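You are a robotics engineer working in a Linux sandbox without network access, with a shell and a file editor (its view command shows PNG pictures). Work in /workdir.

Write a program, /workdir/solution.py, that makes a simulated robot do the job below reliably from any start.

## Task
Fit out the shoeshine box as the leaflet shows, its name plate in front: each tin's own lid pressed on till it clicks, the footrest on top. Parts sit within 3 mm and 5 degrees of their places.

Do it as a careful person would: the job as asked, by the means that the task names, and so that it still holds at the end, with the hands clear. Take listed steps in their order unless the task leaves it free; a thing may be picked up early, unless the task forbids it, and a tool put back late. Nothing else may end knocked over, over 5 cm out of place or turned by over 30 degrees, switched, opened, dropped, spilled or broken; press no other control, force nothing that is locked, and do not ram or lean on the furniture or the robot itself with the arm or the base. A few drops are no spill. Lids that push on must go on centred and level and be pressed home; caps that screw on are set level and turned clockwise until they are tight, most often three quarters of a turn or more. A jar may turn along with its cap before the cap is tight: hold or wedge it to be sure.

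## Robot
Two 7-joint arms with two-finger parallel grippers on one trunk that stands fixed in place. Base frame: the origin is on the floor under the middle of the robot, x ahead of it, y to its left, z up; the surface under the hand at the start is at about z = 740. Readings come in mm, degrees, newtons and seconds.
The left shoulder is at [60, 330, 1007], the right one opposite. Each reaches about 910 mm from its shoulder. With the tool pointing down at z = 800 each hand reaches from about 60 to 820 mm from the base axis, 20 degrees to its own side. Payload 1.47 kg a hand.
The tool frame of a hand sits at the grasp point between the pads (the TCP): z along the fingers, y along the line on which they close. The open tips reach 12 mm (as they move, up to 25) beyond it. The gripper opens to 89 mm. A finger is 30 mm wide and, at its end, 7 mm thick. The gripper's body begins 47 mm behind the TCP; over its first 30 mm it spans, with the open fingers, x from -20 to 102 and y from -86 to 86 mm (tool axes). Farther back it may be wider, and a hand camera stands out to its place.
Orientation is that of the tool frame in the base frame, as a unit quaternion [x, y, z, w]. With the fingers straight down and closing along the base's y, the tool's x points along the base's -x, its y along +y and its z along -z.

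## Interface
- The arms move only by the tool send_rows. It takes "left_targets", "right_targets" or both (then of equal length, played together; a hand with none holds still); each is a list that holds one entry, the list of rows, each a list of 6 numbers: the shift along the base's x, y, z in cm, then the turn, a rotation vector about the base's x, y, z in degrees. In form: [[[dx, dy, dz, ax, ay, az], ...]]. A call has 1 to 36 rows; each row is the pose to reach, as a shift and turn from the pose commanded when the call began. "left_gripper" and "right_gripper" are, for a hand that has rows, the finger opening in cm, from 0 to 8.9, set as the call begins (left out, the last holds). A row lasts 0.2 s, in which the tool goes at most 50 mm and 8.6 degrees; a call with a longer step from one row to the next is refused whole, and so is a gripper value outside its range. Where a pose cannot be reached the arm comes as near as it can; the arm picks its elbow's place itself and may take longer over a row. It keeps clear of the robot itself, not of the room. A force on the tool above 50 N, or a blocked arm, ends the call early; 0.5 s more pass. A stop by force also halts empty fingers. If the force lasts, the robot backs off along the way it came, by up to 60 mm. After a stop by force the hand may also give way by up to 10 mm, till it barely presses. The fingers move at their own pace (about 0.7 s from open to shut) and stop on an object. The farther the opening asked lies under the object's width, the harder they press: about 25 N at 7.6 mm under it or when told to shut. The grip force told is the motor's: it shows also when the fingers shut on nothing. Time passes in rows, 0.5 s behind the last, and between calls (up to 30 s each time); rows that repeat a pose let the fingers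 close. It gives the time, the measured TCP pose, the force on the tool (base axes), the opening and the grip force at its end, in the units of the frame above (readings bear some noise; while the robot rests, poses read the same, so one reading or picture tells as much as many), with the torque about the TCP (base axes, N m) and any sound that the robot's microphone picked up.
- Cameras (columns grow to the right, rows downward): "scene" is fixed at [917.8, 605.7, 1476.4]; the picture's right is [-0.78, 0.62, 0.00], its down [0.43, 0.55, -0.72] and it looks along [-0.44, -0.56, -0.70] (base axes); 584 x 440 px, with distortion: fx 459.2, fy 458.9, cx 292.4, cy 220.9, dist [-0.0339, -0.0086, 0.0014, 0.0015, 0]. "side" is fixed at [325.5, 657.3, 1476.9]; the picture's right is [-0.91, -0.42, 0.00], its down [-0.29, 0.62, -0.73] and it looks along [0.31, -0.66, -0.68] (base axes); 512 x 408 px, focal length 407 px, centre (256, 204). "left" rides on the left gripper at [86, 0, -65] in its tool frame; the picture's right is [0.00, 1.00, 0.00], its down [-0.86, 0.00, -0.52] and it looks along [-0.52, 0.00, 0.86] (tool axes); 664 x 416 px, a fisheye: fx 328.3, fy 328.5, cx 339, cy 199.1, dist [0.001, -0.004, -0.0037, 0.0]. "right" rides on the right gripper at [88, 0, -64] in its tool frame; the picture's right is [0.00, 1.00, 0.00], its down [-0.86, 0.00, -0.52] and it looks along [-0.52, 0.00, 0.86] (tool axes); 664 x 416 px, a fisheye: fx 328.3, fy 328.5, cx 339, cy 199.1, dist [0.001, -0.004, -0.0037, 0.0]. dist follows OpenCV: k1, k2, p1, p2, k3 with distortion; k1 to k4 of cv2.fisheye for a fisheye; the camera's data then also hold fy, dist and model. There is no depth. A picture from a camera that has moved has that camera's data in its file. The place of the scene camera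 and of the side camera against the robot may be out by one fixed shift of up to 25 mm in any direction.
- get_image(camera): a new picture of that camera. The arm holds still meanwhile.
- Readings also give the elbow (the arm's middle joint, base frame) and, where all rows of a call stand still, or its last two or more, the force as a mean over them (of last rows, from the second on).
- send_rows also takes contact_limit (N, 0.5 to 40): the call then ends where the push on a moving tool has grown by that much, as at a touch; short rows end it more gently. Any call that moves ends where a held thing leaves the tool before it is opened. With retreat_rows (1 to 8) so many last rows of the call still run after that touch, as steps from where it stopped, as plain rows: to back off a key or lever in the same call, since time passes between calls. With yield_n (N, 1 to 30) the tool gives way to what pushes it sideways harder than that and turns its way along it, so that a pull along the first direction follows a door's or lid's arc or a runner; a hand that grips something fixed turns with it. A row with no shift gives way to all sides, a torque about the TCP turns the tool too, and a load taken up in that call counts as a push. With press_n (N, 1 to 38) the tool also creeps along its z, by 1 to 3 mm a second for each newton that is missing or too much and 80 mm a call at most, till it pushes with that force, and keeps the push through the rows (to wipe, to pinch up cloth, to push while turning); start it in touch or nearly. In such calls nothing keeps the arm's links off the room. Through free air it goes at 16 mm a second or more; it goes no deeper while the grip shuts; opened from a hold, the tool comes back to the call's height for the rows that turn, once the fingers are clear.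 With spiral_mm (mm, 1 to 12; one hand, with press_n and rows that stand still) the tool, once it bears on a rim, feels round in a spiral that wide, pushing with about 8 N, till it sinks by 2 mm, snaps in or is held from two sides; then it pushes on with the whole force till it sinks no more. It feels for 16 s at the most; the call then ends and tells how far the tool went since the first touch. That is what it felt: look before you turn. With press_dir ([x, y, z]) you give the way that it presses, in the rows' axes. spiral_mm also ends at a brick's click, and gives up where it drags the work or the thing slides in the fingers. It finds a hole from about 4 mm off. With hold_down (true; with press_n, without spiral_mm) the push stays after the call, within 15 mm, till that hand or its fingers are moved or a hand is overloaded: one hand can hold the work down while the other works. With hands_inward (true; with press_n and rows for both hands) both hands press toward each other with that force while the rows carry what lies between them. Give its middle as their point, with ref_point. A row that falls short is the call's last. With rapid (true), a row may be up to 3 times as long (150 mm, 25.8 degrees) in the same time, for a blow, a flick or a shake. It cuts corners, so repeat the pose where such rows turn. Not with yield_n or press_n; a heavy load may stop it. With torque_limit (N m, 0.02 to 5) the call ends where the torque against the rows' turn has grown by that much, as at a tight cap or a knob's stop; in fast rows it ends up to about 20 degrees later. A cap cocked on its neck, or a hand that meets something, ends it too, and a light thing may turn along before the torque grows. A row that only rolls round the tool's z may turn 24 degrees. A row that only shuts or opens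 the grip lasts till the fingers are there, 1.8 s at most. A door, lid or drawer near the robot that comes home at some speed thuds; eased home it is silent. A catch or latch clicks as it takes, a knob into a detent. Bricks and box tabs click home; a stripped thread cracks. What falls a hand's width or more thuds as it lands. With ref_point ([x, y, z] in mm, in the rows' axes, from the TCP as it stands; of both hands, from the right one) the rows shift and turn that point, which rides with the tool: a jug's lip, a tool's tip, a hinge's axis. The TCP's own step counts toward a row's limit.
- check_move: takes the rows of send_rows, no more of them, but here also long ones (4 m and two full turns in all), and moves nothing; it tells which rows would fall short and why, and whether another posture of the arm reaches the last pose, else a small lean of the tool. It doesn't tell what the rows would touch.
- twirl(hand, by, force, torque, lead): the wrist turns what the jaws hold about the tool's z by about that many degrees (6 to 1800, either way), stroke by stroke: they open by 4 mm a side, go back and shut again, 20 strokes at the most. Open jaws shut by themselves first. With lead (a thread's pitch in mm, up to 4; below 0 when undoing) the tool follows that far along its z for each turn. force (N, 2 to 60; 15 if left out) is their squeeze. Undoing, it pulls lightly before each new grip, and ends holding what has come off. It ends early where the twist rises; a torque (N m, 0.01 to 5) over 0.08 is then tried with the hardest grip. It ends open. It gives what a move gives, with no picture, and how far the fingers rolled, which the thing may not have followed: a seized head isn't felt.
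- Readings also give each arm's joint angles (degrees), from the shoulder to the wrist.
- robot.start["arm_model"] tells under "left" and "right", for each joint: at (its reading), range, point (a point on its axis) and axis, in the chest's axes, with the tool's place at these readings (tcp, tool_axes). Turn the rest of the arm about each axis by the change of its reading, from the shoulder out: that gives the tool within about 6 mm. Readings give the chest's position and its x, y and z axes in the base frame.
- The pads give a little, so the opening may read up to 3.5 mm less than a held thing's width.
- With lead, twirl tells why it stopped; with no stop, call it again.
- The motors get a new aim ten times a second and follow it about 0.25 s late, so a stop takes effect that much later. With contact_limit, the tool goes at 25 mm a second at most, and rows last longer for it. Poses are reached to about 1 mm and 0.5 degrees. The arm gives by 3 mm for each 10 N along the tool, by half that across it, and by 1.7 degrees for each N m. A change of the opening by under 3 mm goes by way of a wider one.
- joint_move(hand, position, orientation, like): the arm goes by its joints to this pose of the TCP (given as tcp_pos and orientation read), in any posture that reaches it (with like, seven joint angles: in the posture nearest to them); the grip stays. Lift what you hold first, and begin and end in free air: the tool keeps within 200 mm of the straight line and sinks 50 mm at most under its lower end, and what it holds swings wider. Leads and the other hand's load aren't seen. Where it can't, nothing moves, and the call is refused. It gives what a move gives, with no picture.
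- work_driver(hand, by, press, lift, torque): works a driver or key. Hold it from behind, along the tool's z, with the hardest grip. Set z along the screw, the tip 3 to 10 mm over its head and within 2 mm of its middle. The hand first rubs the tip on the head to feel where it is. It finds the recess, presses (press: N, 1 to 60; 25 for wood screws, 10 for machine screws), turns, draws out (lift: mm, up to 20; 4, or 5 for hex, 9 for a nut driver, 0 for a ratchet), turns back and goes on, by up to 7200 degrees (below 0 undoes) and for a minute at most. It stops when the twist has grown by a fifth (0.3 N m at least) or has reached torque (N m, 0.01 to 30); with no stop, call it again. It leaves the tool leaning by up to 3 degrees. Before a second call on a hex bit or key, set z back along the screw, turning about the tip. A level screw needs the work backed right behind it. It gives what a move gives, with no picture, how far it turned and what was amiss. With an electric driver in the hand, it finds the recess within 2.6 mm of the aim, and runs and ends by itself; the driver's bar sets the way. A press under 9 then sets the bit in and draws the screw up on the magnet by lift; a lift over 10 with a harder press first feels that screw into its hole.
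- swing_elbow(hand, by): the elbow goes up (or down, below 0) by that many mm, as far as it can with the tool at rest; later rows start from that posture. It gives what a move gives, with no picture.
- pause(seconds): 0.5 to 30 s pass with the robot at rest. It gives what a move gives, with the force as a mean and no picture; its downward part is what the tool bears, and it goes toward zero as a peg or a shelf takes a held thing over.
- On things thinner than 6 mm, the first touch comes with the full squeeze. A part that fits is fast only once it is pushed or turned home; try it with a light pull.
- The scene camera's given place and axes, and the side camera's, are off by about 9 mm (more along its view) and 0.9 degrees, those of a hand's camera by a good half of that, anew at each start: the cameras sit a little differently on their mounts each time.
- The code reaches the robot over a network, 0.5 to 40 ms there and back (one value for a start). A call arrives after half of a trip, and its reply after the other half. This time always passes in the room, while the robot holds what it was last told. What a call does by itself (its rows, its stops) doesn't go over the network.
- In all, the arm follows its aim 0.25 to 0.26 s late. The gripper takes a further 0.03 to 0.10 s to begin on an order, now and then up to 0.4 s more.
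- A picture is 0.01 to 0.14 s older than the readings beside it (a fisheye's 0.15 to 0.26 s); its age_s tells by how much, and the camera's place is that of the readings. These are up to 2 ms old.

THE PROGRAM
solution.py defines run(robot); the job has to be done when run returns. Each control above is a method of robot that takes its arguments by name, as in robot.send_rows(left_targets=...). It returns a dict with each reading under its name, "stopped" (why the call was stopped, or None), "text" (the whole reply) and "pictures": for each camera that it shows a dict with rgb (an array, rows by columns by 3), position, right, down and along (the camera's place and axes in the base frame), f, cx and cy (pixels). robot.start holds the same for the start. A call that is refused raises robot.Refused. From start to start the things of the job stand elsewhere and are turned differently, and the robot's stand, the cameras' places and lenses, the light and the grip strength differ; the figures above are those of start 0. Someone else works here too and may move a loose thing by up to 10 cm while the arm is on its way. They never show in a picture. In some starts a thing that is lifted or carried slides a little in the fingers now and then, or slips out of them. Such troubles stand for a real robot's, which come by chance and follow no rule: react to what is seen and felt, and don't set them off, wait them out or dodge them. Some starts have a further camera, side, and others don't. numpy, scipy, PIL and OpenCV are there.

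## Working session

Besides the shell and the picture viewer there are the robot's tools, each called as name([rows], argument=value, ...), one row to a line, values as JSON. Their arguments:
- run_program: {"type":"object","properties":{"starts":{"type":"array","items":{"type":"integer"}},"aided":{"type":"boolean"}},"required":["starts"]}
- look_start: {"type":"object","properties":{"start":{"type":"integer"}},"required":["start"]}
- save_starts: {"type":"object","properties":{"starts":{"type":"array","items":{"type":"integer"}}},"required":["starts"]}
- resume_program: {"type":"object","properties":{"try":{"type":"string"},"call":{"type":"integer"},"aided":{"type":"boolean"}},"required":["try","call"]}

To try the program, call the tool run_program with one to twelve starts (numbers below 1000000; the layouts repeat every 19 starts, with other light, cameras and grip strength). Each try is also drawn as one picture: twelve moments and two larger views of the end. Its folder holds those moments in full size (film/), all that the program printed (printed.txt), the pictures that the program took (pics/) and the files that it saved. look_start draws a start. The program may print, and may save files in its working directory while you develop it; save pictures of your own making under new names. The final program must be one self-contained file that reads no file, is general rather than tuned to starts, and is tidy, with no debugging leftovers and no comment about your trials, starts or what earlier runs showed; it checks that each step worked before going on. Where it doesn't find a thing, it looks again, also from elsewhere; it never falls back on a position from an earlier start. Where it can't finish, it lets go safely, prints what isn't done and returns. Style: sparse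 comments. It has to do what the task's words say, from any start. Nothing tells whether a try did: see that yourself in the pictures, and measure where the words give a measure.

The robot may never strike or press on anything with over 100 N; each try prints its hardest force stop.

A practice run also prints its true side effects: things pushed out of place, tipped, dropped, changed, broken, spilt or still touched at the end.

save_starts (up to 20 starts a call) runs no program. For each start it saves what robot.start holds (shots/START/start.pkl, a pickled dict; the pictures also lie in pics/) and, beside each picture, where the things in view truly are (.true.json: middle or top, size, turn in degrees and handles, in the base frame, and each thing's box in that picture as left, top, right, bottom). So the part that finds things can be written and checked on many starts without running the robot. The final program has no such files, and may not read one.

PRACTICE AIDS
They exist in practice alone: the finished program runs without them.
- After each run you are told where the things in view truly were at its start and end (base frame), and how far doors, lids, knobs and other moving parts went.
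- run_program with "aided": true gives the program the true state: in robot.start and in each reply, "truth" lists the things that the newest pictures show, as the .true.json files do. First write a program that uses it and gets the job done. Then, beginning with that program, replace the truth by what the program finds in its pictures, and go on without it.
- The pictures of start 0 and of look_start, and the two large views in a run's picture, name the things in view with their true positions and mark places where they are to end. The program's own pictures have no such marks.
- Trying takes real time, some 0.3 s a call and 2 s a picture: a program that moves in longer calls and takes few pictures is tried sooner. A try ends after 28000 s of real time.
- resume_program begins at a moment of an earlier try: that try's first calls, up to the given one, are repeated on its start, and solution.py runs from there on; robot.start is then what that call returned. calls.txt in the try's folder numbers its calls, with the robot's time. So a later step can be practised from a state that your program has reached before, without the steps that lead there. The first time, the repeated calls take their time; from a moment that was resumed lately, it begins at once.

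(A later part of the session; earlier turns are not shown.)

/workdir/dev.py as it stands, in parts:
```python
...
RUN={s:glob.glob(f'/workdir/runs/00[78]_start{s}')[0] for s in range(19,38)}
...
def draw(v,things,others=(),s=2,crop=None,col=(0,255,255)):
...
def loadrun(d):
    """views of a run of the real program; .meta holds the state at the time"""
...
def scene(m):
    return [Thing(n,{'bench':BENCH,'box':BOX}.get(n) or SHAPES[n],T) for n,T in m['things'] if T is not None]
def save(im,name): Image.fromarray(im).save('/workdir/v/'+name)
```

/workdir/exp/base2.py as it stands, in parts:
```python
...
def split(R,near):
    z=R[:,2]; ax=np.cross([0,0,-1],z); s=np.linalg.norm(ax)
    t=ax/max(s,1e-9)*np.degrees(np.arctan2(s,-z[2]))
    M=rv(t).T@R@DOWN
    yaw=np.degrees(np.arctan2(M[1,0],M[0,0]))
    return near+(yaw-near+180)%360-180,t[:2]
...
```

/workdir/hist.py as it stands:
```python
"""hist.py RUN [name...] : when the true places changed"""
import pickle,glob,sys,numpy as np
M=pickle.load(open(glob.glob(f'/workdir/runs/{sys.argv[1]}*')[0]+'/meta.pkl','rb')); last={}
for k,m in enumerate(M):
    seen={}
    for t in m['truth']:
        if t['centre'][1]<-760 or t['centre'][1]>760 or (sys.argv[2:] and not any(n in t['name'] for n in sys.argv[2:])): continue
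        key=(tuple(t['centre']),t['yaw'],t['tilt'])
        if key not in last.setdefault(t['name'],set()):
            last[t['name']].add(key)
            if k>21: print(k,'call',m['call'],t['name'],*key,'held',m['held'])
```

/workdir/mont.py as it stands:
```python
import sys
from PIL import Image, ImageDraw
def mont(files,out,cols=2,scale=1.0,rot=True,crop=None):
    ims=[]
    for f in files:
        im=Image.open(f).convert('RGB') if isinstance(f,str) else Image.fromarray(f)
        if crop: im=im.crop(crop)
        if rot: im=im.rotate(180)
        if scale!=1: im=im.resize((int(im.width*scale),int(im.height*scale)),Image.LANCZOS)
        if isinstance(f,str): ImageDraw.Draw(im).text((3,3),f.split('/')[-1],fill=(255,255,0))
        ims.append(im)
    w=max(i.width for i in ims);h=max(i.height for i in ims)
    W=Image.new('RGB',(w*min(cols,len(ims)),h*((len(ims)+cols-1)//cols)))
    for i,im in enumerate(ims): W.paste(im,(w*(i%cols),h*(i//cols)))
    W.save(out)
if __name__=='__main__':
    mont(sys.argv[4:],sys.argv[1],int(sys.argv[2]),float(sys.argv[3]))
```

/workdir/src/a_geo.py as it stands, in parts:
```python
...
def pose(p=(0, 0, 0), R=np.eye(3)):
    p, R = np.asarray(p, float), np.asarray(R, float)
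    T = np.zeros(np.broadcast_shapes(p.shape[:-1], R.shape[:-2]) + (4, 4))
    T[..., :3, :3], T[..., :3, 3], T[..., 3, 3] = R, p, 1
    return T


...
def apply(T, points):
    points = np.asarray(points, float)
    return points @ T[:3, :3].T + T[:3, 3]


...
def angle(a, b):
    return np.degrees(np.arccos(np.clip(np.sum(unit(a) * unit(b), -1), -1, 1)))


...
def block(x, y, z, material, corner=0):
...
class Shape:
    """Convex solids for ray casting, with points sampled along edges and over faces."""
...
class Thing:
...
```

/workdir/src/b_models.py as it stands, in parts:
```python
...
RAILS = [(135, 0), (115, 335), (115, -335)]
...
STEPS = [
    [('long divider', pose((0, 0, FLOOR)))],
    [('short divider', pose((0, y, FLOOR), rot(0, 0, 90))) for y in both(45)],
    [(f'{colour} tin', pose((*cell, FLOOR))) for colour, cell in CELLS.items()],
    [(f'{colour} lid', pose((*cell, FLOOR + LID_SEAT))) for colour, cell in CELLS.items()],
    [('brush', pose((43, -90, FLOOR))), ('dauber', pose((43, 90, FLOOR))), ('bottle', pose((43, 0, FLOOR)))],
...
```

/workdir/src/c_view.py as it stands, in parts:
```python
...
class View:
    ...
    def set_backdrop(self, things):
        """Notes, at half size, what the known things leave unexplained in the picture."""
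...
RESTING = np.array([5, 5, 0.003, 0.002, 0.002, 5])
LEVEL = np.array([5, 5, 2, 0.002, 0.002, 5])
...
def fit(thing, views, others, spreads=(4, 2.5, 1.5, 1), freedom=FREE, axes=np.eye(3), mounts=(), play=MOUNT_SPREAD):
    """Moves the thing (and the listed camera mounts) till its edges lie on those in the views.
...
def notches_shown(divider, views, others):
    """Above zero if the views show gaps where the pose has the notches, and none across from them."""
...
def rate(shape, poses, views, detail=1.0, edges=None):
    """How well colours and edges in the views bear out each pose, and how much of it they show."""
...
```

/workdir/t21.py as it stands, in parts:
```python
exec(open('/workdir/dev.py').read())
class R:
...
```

```bash
cd /workdir && for s in 39 42; do grep -E "^==|hold prior|inserted|set_down|pushed" runs/018_start$s/log.txt | awk '/^==/{n=$2" "$3} /hold prior/{printf "%s: %s", n, $0; getline; print " ||" $0}' | sed -E 's/hold prior //; s/\| fit.*(pic)/pic/' | cut -c1-150; echo; done; sed -n 495,506p runs/018_start39/calls.txt | cut -c1-250; grep -v -i "^ *$" runs/011_start39/printed.txt | cut -c1-170 | head -40
```

```text
long divider:   err [-0.1  0.3  0.1] tilt 0.5/1 yaw -0.3 pic 25 ||  inserted True [ 0.2 -0.2  0. ] calls 3 from call 77
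short divider:   err [-0.1 -0.3 -0.3] tilt 0.3/0 yaw -0.0 pic 31 ||  inserted True [ 0.7 -0.8 -0.1] calls 3 from call 110
short divider:   err [-0.   0.3 -0.3] tilt 0.3/0 yaw -0.1 pic 37 ||  inserted True [ 0.2  0.2 -0.2] calls 3 from call 144
black tin:   err [ 0.8  0.  -0.1] tilt 0.4/0 pic 43 ||  set_down True [ 0.1 -0.2  0.1] calls 3
tan tin:   err [0.4 0.7 0.5] tilt 0.2/0 pic 49 ||  set_down True [-0.4 -0.8  0.1] calls 3
oxblood tin:   err [-0.1 -0.4  0.1] tilt 0.3/0 pic 55 ||  set_down True [ 0.9 -0.1  0.2] calls 3
black lid:   err [-0.1 -0.1 -0.2] tilt 0.1/0 pic 61 ||  pushed True [ 0.8 -0.1 -0.5] calls 2
tan lid:   err [ 0.9  0.5 -0.8] tilt 0.3/1 pic 67 ||  pushed True [ 1.4 -0.1 -0.6] calls 2
oxblood lid:   err [0.2 0.7 0.1] tilt 0.1/0 pic 73 ||  pushed True [ 0.5  0.7 -0.6] calls 2
post ASIDE:   err [-0.4  0.6 -0.5] tilt 90.0/90 pic 81 ||  set_down True [ 0.3 -0.5 -0.5] calls 3
brush pic:   err [ 0.3 -0.4 -0.8] tilt 0.1/0 yaw -0.1 pic 85 ||  set_down True [-0.2 -0.1  0.2] calls 5
dauber pic:   err [-0.2  0.1  0.1] tilt 0.1/0 pic 91 ||  set_down True [ 0.5 -0.5 -0.1] calls 1
bottle pic:   err [ 0.5 -0.  -0.7] tilt 0.3/0 pic 97 ||  set_down True [ 0.2  0.  -0.2] calls 1
post pic:   err [-0.4  0.3  0.5] tilt 0.5/1 yaw 0.2 pic 127 ||  inserted True [-0.3 -0.8  0.3] calls 5 from call 574
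long divider:   err [-0.3 -0.2 -0.4] tilt 0.3/0 yaw 0.0 pic 153 ||  inserted True [ 0.1 -0.9  0. ] calls 3 from call 680

long divider:   err [0.3 1.1 0.5] tilt 0.1/0 yaw -0.0 pic 35 ||  inserted True [-0.3  1.2 -0.2] calls 5 from call 106
short divider:   err [0.8 0.3 0.3] tilt 0.2/0 yaw 0.1 pic 41 ||  inserted True [ 0.2  0.5 -0.1] calls 3 from call 138
short divider:   err [-0.  -0.5 -0.8] tilt 0.3/1 yaw -0.2 pic 47 ||  inserted True [ 0.3 -0.6 -0.3] calls 3 from call 169
black tin:   err [ 0.3 -0.2  0.2] tilt 0.3/0 pic 53 ||  set_down True [0.5 0.5 0.1] calls 1
tan tin:   err [ 1.  -0.3  0.2] tilt 0.4/1 pic 59 ||  set_down True [-0.  -0.9  3. ] calls 3
oxblood tin:   err [ 0.3  0.5 -0. ] tilt 0.3/0 pic 65 ||  set_down True [-0.1 -0.  -0.1] calls 1
black lid:   err [ 0.4  0.2 -0.5] tilt 0.3/1 pic 71 ||  pushed True [ 1.4  1.2 -2.3] calls 2
tan lid:   err [ 0.7  0.3 -1.1] tilt 0.3/1 pic 77 ||  pushed True [ 1.1  0.5 -0.2] calls 2
oxblood lid:   err [ 0.2 -0.5 -3.7] tilt 0.3/1 pic 83 ||  pushed True [ 0.  -0.6  0.1] calls 2
brush pic:   err [-0.4 -0.8  4.5] tilt 0.1/1 yaw -0.2 pic 89 ||  set_down True [-0.1  0.4  5.4] calls 1
dauber pic:   err [ 1.6  0.  -0.1] tilt 0.3/1 pic 95 ||  set_down True [ 0.2  0.  -0. ] calls 3
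dauber pic:   err [ 0.2 -1.  -0. ] tilt 0.2/0 pic 99 ||  set_down True [0.1 0.1 0.2] calls 1
bottle pic:   err [ 0.3 -0.6 -0.7] tilt 0.4/1 pic 105 ||  set_down True [ 0.3 -1.1 -0.1] calls 1
post pic:   err [-0.4  0.4 -0.4] tilt 90.4/91 pic 115 ||  set_down True [-0.2 -0.3  0.3] calls 1
post pic:   err [ 0.3  0.1 -1. ] tilt 0.1/0 yaw 0.0 pic 119 ||  inserted True [ 0.5 -0.  -0.8] calls 3 from call 525
post pic:   err [-0.5 -0.3 -0.4] tilt 0.3/0 yaw -0.3 pic 125 ||  inserted True [-0.1 -0.1 -0.5] calls 3 from call 556
footrest pic:   err [ 0.6  0.6 -0.3] tilt 0.4/1 yaw -0.2 pic 151 ||  inserted True [0.4 0.2 0.3] calls 3 from call 651

495 875.7 s get_image
496 877.1 s check_move
497 877.1 s check_move
498 881.9 s send_rows
499 881.9 s get_image
500 884.3 s send_rows
501 885.0 s send_rows
502 886.4 s send_rows
503 887.3 s send_rows
504 887.4 s check_move
505 889.5 s send_rows
506 892.2 s send_rows
ok short divider; ok short divider; SLIP small black polish tin [[-3, 0, 0, -1, 0], [-3, 0, 0, -1, 0], [-2, 0, -1, -1, 0]] 47.6 47.6 t 77.1 pic 11 {'name': 'small black p
SLIP small tan polish tin [[-3, 0, -1, -1, 0], [-4, 0, 0, -1, 0], [-3, 1, -1, -1, 0]] 48.1 48.1 t 99.2 pic 15 {'name': 'small tan polish tin', 'centre': [504.0, 134.0, 78
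SLIP small oxblood polish tin [[-3, 0, 0, -2, 0], [-3, 0, 0, -2, 0], [-3, 0, 0, -2, 0]] 47.5 47.5 t 119.8 pic 19 {'name': 'small oxblood polish tin', 'centre': [503.0, 53
ok black lid; SLIP small tan polish lid [[1, 0, 2, 0, 1], [2, 0, 2, -12, 0], [2, 0, 2, -12, 0]] 52.4 51.2 t 164.2 pic 27 {'name': 'small tan polish lid', 'centre': [500.0
ok oxblood lid; ok buffing brush; SLIP shoe white bottle [[4, 0, -1, 0, 1], [4, 1, -2, 0, 1], [4, 1, -2, 0, 1]] 26.3 26.3 t 232.0 pic 39 {'name': 'shoe white bottle', 'ce
   ! left go [631.  98. 901.] 0.0 ['stopped in row 8 (left hand): the held thing left the tool; the commanded pose is now the measured one']
SLIP footrest post [[1, 0, 0, 0, 0], [70, 33, 126, 0, 0]] 40.1 0.0 t 249.8 pic 42 {'name': 'footrest post', 'centre': [676.0, 161.0, 755.0], 'size': [40.0, 12.0, 154.0], 
SLIP footrest [[4, 0, 0, 0, 0], [3, 0, 0, 0, 0], [3, 0, 0, 0, 0]] 42.0 42.0 t 269.2 pic 46 {'name': 'footrest', 'centre': [474.0, -165.0, 780.0], 'size': [334.0, 42.0, 16
```

```bash
cd /workdir && grep -A9 "^== oxblood lid" runs/018_start42/log.txt | cut -c1-200; python3 hist.py 018_start42 "oxblood polish lid" footrest brush | cut -c1-150; python3 hist.py 018_start39 post box| cut -c1-150;  sed -n 60,70p runs/018_start42/calls.txt; for s in 38 39 40 41 42 43; do echo "-- $s"; grep -o -E "SLIP [a-z ]+\[\[[^t]*t [0-9.]+" runs/011_start$s/printed.txt | cut -c1-140; done
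```

```text
== oxblood lid pic 80 call 342 t 910
 confirm True belief 1.97 support 0.78 err [ 0.1  0.7 -0. ] tilt 0.0/0
 plan right cost 0.5 w 51.4 gap 7.0 at [ 0.   0.  24.4] tilt 0>0 az 45 wrist [256.  38.   5.] [182.  41. -26.] goal
  gripped 51.4 hover support 0.82 call 353
  hold prior err [ 0.2 -0.5 -3.7] tilt 0.3/1 | fit 0.76 err [ 0.4 -0.2  0.4] tilt 2.9/1 taken pic 83
  box 1 views 0.77 moved [-0.1 -0.1] err [0.2 0.5 0. ] tilt 0.0/0 yaw -0.0
  pushed True [ 0.  -0.6  0.1] calls 2
  set_down True [-0.2 -0.5  0.1] calls 1
== closed oxblood tin pic 84 call 364 t 952
  box 2 views 0.72 moved [0.  0.1] err [0.4 0.7 0. ] tilt 0.0/0 yaw -0.1
83 call 358 small oxblood polish lid (573.0, -156.0, 811.0) 122.0 1 held oxblood lid
84 call 366 small oxblood polish lid (573.0, -157.0, 775.0) 122.0 0 held None
89 call 386 small buffing brush (659.0, -156.0, 806.0) -90.0 1 held brush
90 call 393 small buffing brush (659.0, -156.0, 778.0) -90.0 0 held None
115 call 503 footrest post (375.0, -205.0, 765.0) 0.0 91 held post
116 call 509 footrest post (374.0, -206.0, 746.0) 0.0 90 held None
119 call 524 footrest post (616.0, -214.0, 892.0) -180.0 0 held post
120 call 532 footrest post (616.0, -214.0, 834.0) -180.0 0 held None
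125 call 554 footrest post (617.0, 81.0, 891.0) 0.0 0 held post
126 call 563 footrest post (617.0, 81.0, 834.0) 0.0 0 held None
126 call 563 footrest post (617.0, -214.0, 834.0) -180.0 0 held None
131 call 585 footrest (461.0, -66.0, 757.0) -88.0 0 held None
141 call 616 footrest (462.0, -65.0, 757.0) -88.0 0 held None
151 call 646 footrest (616.0, -67.0, 931.0) -90.0 1 held footrest
152 call 658 footrest post (617.0, -215.0, 834.0) -180.0 0 held None
152 call 658 footrest (617.0, -67.0, 900.0) -90.0 0 held None
24 call 65 shine box work board (711.0, -167.0, 750.0) -90.0 0 held None
32 call 117 footrest post (680.0, -342.0, 793.0) 0.0 70 held None
38 call 154 footrest post (680.0, -342.0, 793.0) -1.0 70 held None
38 call 154 shoeshine box (617.0, -167.0, 774.0) -90.0 0 held None
81 call 381 footrest post (358.0, -192.0, 766.0) -30.0 90 held post
82 call 390 footrest post (358.0, -192.0, 746.0) -30.0 90 held None
107 call 507 footrest post (364.0, -193.0, 746.0) -32.0 90 held None
117 call 539 footrest post (363.0, -189.0, 746.0) -34.0 90 held None
127 call 569 footrest post (618.0, -314.0, 891.0) 0.0 1 held post
128 call 583 footrest post (616.0, -315.0, 834.0) 0.0 0 held None
133 call 605 footrest post (644.0, 115.0, 762.0) -133.0 90 held None
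143 call 641 footrest post (627.0, 24.0, 762.0) -106.0 90 held None
60 153.2 s get_image
61 154.9 s check_move
62 154.9 s check_move
63 160.1 s send_rows
64 161.2 s send_rows
65 161.3 s get_image
66 163.9 s send_rows
67 165.2 s send_rows
68 166.4 s send_rows
69 167.4 s send_rows
70 170.4 s send_rows
-- 38
-- 39
SLIP small black polish tin [[-3, 0, 0, -1, 0], [-3, 0, 0, -1, 0], [-2, 0, -1, -1, 0]] 47.6 47.6 t 77.1
SLIP small tan polish tin [[-3, 0, -1, -1, 0], [-4, 0, 0, -1, 0], [-3, 1, -1, -1, 0]] 48.1 48.1 t 99.2
SLIP small oxblood polish tin [[-3, 0, 0, -2, 0], [-3, 0, 0, -2, 0], [-3, 0, 0, -2, 0]] 47.5 47.5 t 119.8
SLIP small tan polish lid [[1, 0, 2, 0, 1], [2, 0, 2, -12, 0], [2, 0, 2, -12, 0]] 52.4 51.2 t 164.2
SLIP shoe white bottle [[4, 0, -1, 0, 1], [4, 1, -2, 0, 1], [4, 1, -2, 0, 1]] 26.3 26.3 t 232.0
SLIP footrest post [[1, 0, 0, 0, 0], [70, 33, 126, 0, 0]] 40.1 0.0 t 249.8
SLIP footrest [[4, 0, 0, 0, 0], [3, 0, 0, 0, 0], [3, 0, 0, 0, 0]] 42.0 42.0 t 269.2
-- 40
SLIP small oxblood polish tin [[3, 0, 0, 0, 0], [3, 0, 1, 0, 0], [2, 0, 1, 0, 0]] 47.4 47.4 t 116.6
SLIP small black polish lid [[3, 0, -1, 0, 0], [2, 0, -2, 0, 0], [3, 0, -1, 0, 0]] 52.6 52.6 t 140.4
SLIP small tan polish lid [[3, 0, -1, 0, 1], [3, 0, -1, 0, 1], [3, 0, -1, 0, 1]] 52.0 52.0 t 159.3
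-- 41
-- 42
SLIP short divider [[0, 0, 0, 0, 0], [-1, 0, 0, 0, 0], [0, 0, 6, 0, 0]] 6.1 6.1 t 25.6
SLIP short divider [[0, 0, 1, 0, 0], [0, 0, 3, 0, 0], [0, 0, 3, 0, 0]] 6.2 6.2 t 51.6
SLIP small oxblood polish lid [[0, 0, -1, 0, 1], [1, 0, -1, -7, 1], [1, 0, -1, -7, 1]] 52.5 51.5 t 186.2
SLIP small buffing brush [[0, 0, -1, 0, 0], [0, 1, -1, 0, 0], [61, -42, 62, 0, 0]] 33.9 0.0 t 209.1
-- 43
```

```bash
cd /workdir && cat > crop.py <<'E'
"""crop.py RUN name at k1 k2 ... : crops round the believed pose (state at picture 'at') of the thing nearest..."""
exec(open('/workdir/dev.py').read())
a=sys.argv[1:]; V=loadrun(a[0]); ims=[]
for item in a[2:]:
    at,ks=item.split(':'); S=scene(V[int(at)].meta)
    for k in map(int,ks.split(',')):
        v=V[k]; P=[t for t in S if a[1] in t.name]; p=min(P,key=lambda t:angle(t.centre-v.eye,v.T[:3,2]))
        im=draw(v,P,S,2,(p.centre,220)).copy(); cv2.putText(im,str(k),(5,20),0,0.7,(255,255,255),2); ims.append(im)
while len(ims)%3 and len(ims)>3: ims.append(ims[0]*0)
save(np.concatenate([np.concatenate(ims[i:i+3],1) for i in range(0,len(ims),3)],0),'a.png')
E
OMP_NUM_THREADS=1 python3 crop.py 018_start39 post 136:133 142:140,141 146:143 157:156,157
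```

```text
(no output)
```

View /workdir/v/a.png

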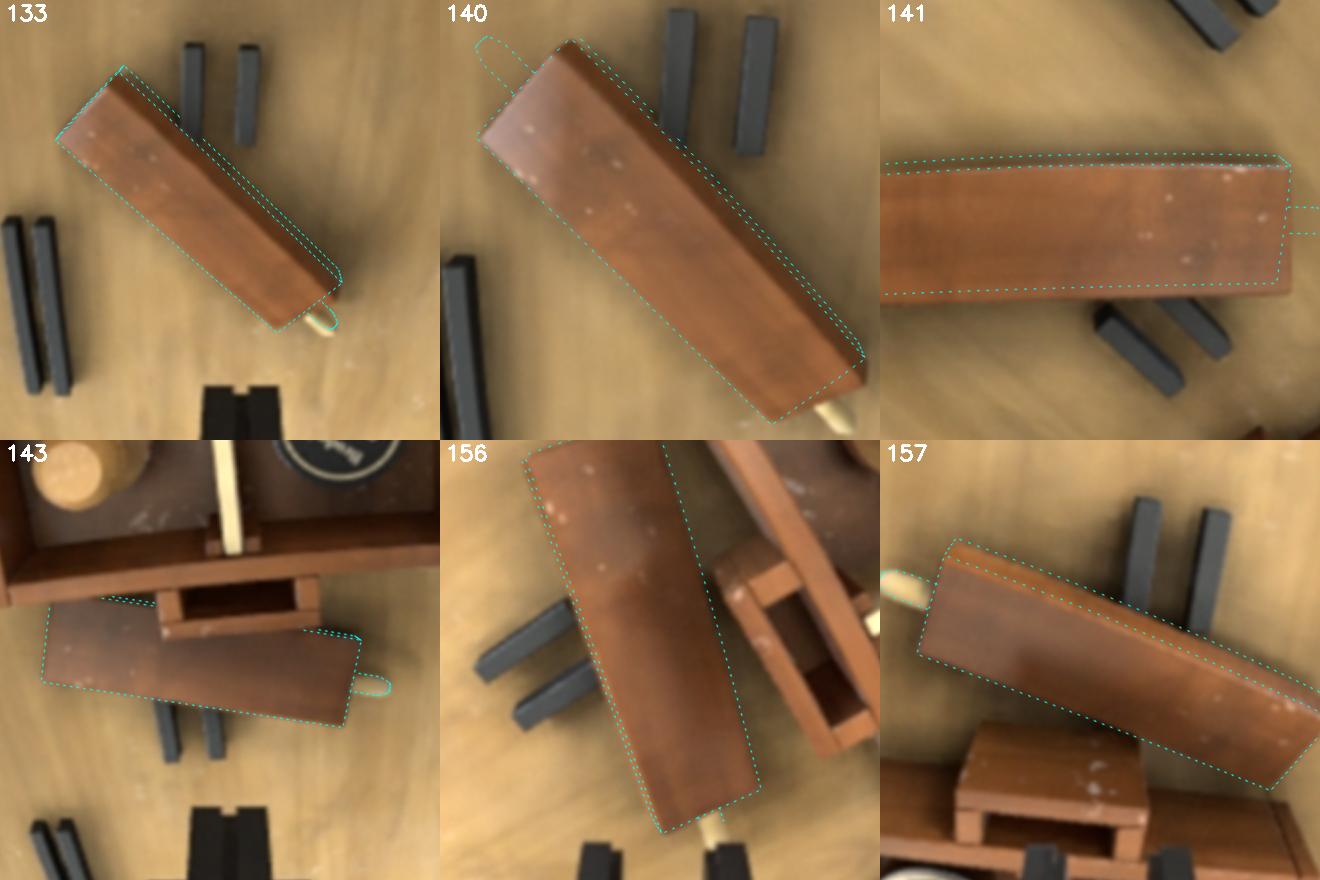

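```bash
cd /workdir && sed -n 243,267p runs/018_start39/log.txt | cut -c1-170; grep -h "seat .*divider" runs/018*/log.txt | awk '{print $2,$4,$6,$7}' | sort | uniq -c | awk '{printf "%s; ", $0}'; cat > t22.py <<'E'
exec(open('/workdir/dev.py').read())
V=loadrun('018_start39')
for ks in ((146,147,148,149),(150,151),(154,155),(136,137,138,139)):
    views=[V[k] for k in ks]; S=scene(V[ks[-1]+1].meta); p=S[2]; O=[t for t in S if t is not p]; goal=S[1].T@STEPS[0][0][1]
    for fr in (RESTING,LEVEL):
        t=Thing(p.name,p.shape,goal); s=fit(t,views,O,(4,3,2,1.5,1),fr); print(ks,round(s,2),t.centre-apply(goal,p.shape.centre),notches_shown(t,views,O))
S=scene(V[133].meta)
b=Thing('rails',Shape([block((x + s * gap, x + s * (gap + 8)), (y - half, y + half), (0, 12), 'black') for (x, y), gap, half in zip(RAILS + [(30, 225), (30, -225)], (3.7, 3.7, 3.7, 7, 7), (92, 50, 50, 17, 17)) for s in (-1,1)]),S[0].T)
save(np.concatenate([draw(V[k],[b],[],4,(apply(b.T,(30,225,6)),200)) for k in (140,156,157)],1),'a.png')
E
OMP_NUM_THREADS=1 python3 t22.py
```

```text
== review pic 146 call 646
  box 4 views 0.66 moved [-0.1  0. ] err [-0.1 -0.1  0. ] tilt 0.0/0 yaw -0.0
 seat dauber True support 0.56 0.57 off [0.8 0. ] err [0.7 0.2 0.7] tilt 0.0/0
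 seat closed black tin True support 0.54 0.60 off [0.9 0. ] err [ 0.4  0.1 -0. ] tilt 0.0/0
 seat bottle True support 0.68 0.68 off [1. 0.] err [-0.   0.4  0. ] tilt 0.0/0
 seat short divider True support 0.73 0.73 off [0.2 0.2] err [-0.   0.1  0. ] tilt 0.0/0 yaw -0.2
 seat short divider True support 0.72 0.73 off [1.  0.1] err [0.4 0.1 0. ] tilt 0.0/0 yaw 0.0
 seat post True support 0.55 0.61 off [0.2 0.9] err [1.  0.1 0. ] tilt 0.0/0 yaw 0.9
 seat brush True support 0.63 0.71 off [0.3 0.3] err [-0.4  0.6 -0.5] tilt 0.0/0 yaw -0.3
 seat closed oxblood tin True support 0.57 0.56 off [0.6 0. ] err [-0.1  0.3  0. ] tilt 0.0/0
 seat long divider False support 0.64 0.64 off [0.9 0.2] err [0.4 1.6 0. ] tilt 0.0/0 yaw 0.2
 seat closed tan tin True support 0.56 0.57 off [0.7 0. ] err [-0.4  0.2  0. ] tilt 0.0/0
 reviewed; struck ['long divider']
== long divider pic 150 call 659 t 1482
  box 2 views 0.66 moved [ 0.1 -0.1] err [-0.1 -0.2  0. ] tilt 0.0/0 yaw -0.0
 seat long divider True support 0.66 0.70 off [0.5 0.2] err [-0.6  0.8  0. ] tilt 0.0/0 yaw 0.2
 confirm True belief 1.50 support 0.66 err [-0.3 -0.1  0. ] tilt 0.0/0 yaw 0.2
 plan right cost 0.4 w 6 gap 7.0 at [ 0.  73.  51.3] tilt 12>12 az 90 wrist [137.  45. -83.] [137.  45. -83.] goal
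  gripped 6.0 hover support 0.71 call 671
  hold prior err [-0.3 -0.2 -0.4] tilt 0.3/0 yaw 0.0 pic 153
  box 1 views 0.57 moved [-0.1 -0.5] err [-0.1 -0.7  0. ] tilt 0.0/0 yaw 0.0
  inserted True [ 0.1 -0.9  0. ] calls 3 from call 680
== long divider pic 154 call 685 t 1538
  box 2 views 0.66 moved [0.1 0.1] err [ 0.1 -0.1  0. ] tilt 0.0/0 yaw -0.0
 seat long divider True support 0.66 0.67 off [0.6 0. ] err [-0.3  0.4  0. ] tilt 0.0/0 yaw -0.1
      1 long False 0.64 0.64;       1 long True 0.64 0.63;       2 long True 0.66 0.67;       1 long True 0.66 0.70;       3 long True 0.67 0.66;       1 long True 0.70 0.72;       1 long True 0.72 0.73;       2 long True 0.73 0.74;       1 long True 0.74 0.74;       1 long True 0.76 0.78;       1 long True 0.77 0.77;       1 long True 0.77 0.78;       1 short False 0.77 0.77;       1 short True 0.68 0.68;       1 short True 0.70 0.71;       1 short True 0.71 0.71;       2 short True 0.72 0.73;       1 short True 0.73 0.73;       1 short True 0.74 0.73;       5 short True 0.74 0.74;       2 short True 0.74 0.75;       1 short True 0.75 0.76;       1 short True 0.77 0.77;       1 short True 0.78 0.77;       2 short True 0.78 0.78;       1 short True 0.79 0.79;       2 short True 0.79 0.80;       1 short True 0.80 0.80;       1 short True 0.81 0.80;       2 short True 0.81 0.81;       1 short True 0.82 0.82; (146, 147, 148, 149) 0.63 [0.07 0.31 0.  ] -0.504854640248174
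(146, 147, 148, 149) 0.64 [0.63 0.73 2.93] -0.22435847449893132
(150, 151) 0.67 [-0.25 -0.93 -0.  ] 0.00017348774788194577
(150, 151) 0.65 [-0.48 -0.09 -1.05] 0.0
(154, 155) 0.64 [-0.12  0.49 -0.  ] -0.16264352257127934
(154, 155) 0.66 [-0.4  -0.49 -1.9 ] 0.0
(136, 137, 138, 139) 0.65 [0.15 0.52 0.  ] -0.49631785667362993
(136, 137, 138, 139) 0.67 [0.52 0.9  2.51] -0.34237152658243114
```

View /workdir/v/a.png

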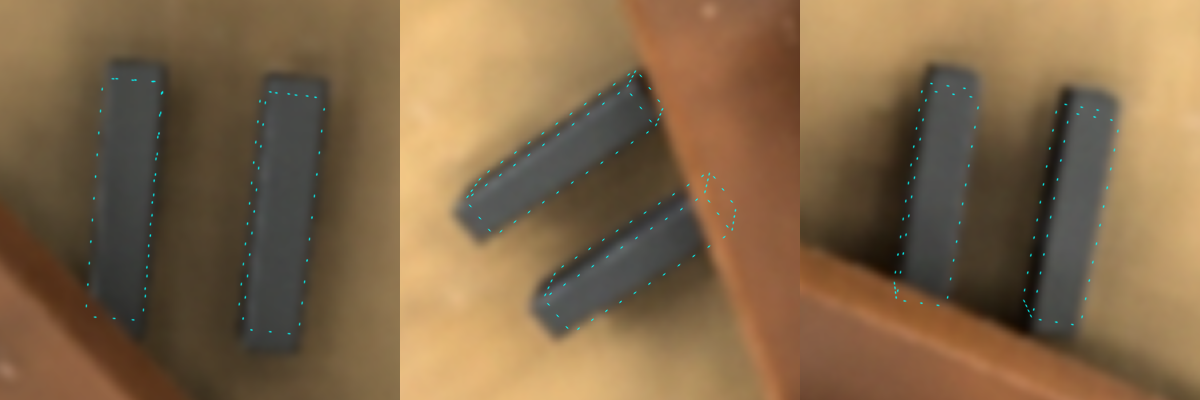

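```bash
cd /workdir && cat > t23.py <<'E'
exec(open('/workdir/dev.py').read())
V=loadrun('018_start39'); S=scene(V[140].meta); B=pose((616,-167,749))
def rails(x,y,gap,half,h=12,w=8): return Thing('r',Shape([block((x+s*gap,x+s*(gap+w)),(y-half,y+half),(0,h),'black') for s in (-1,1)],2),B)
ims=[]
for (x,y,gap,half),ks in (((135,0,3.7,92),(136,137,138,139,146,147,148,149)),((115,335,3.7,50),(130,131,133,134,135,140,141)),((30,225,7,20),(130,131,133,134,135,140,141)),((30,-225,7,20),(128,129,136,137))):
    views=[V[k] for k in ks]
    for v in views: v.set_backdrop(S[1:])
    for name,vals in (('half',np.arange(half-4,half+12,1.)),('h',range(8,17))):
        sc=[]
        for u in vals:
            t=rails(x,y,gap,**{'half':half,name:u}); e=t.shape.edges
            sc.append(rate(t.shape,B[None],views,1,e[abs(e[:,4])<.5] if name=='half' else None)[1][0])
        print(x,y,name,vals[int(np.argmax(sc))],np.round(sc,2))
E
OMP_NUM_THREADS=1 python3 t23.py
```

```text
135 0 half 90.0 [0.15 0.25 0.28 0.24 0.16 0.09 0.06 0.05 0.04 0.03 0.02 0.01 0.   0.   0.   0.  ]
135 0 h 13 [0.34 0.36 0.39 0.42 0.45 0.47 0.47 0.43 0.38]
115 335 half 50.0 [0.03 0.07 0.17 0.27 0.3  0.21 0.11 0.05 0.04 0.04 0.03 0.02 0.01 0.01 0.01 0.  ]
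115 335 h 12 [0.41 0.43 0.45 0.47 0.5  0.49 0.48 0.46 0.43]
30 225 half 20.0 [-0.02  0.01  0.09  0.21  0.24  0.15  0.06  0.04  0.04  0.03  0.02  0.01  0.   -0.   -0.01 -0.01]
30 225 h 9 [0.42 0.42 0.42 0.41 0.4  0.38 0.36 0.32 0.3 ]
30 -225 half 19.0 [0.04 0.08 0.15 0.22 0.21 0.14 0.08 0.04 0.03 0.03 0.02 0.01 0.01 0.01 0.01 0.  ]
30 -225 h 11 [0.38 0.38 0.38 0.38 0.37 0.36 0.35 0.35 0.34]
```

```bash
cd /workdir && wc -l src/*.py && cat build.sh
```

```text
  260 src/a_geo.py
  199 src/b_models.py
  518 src/c_view.py
  218 src/d_arm.py
  120 src/e_plan.py
  468 src/f_job.py
   88 src/z_debug.py
 1871 total
#!/bin/bash
# build.sh [final]: concatenates src into solution.py (with the logging layer unless final)
cd /workdir; cat src/[a-y]_*.py > solution.py; [ "$1" = final ] || cat src/z_debug.py $EXTRA >> solution.py; python3 -m py_compile solution.py && wc -l solution.py
```

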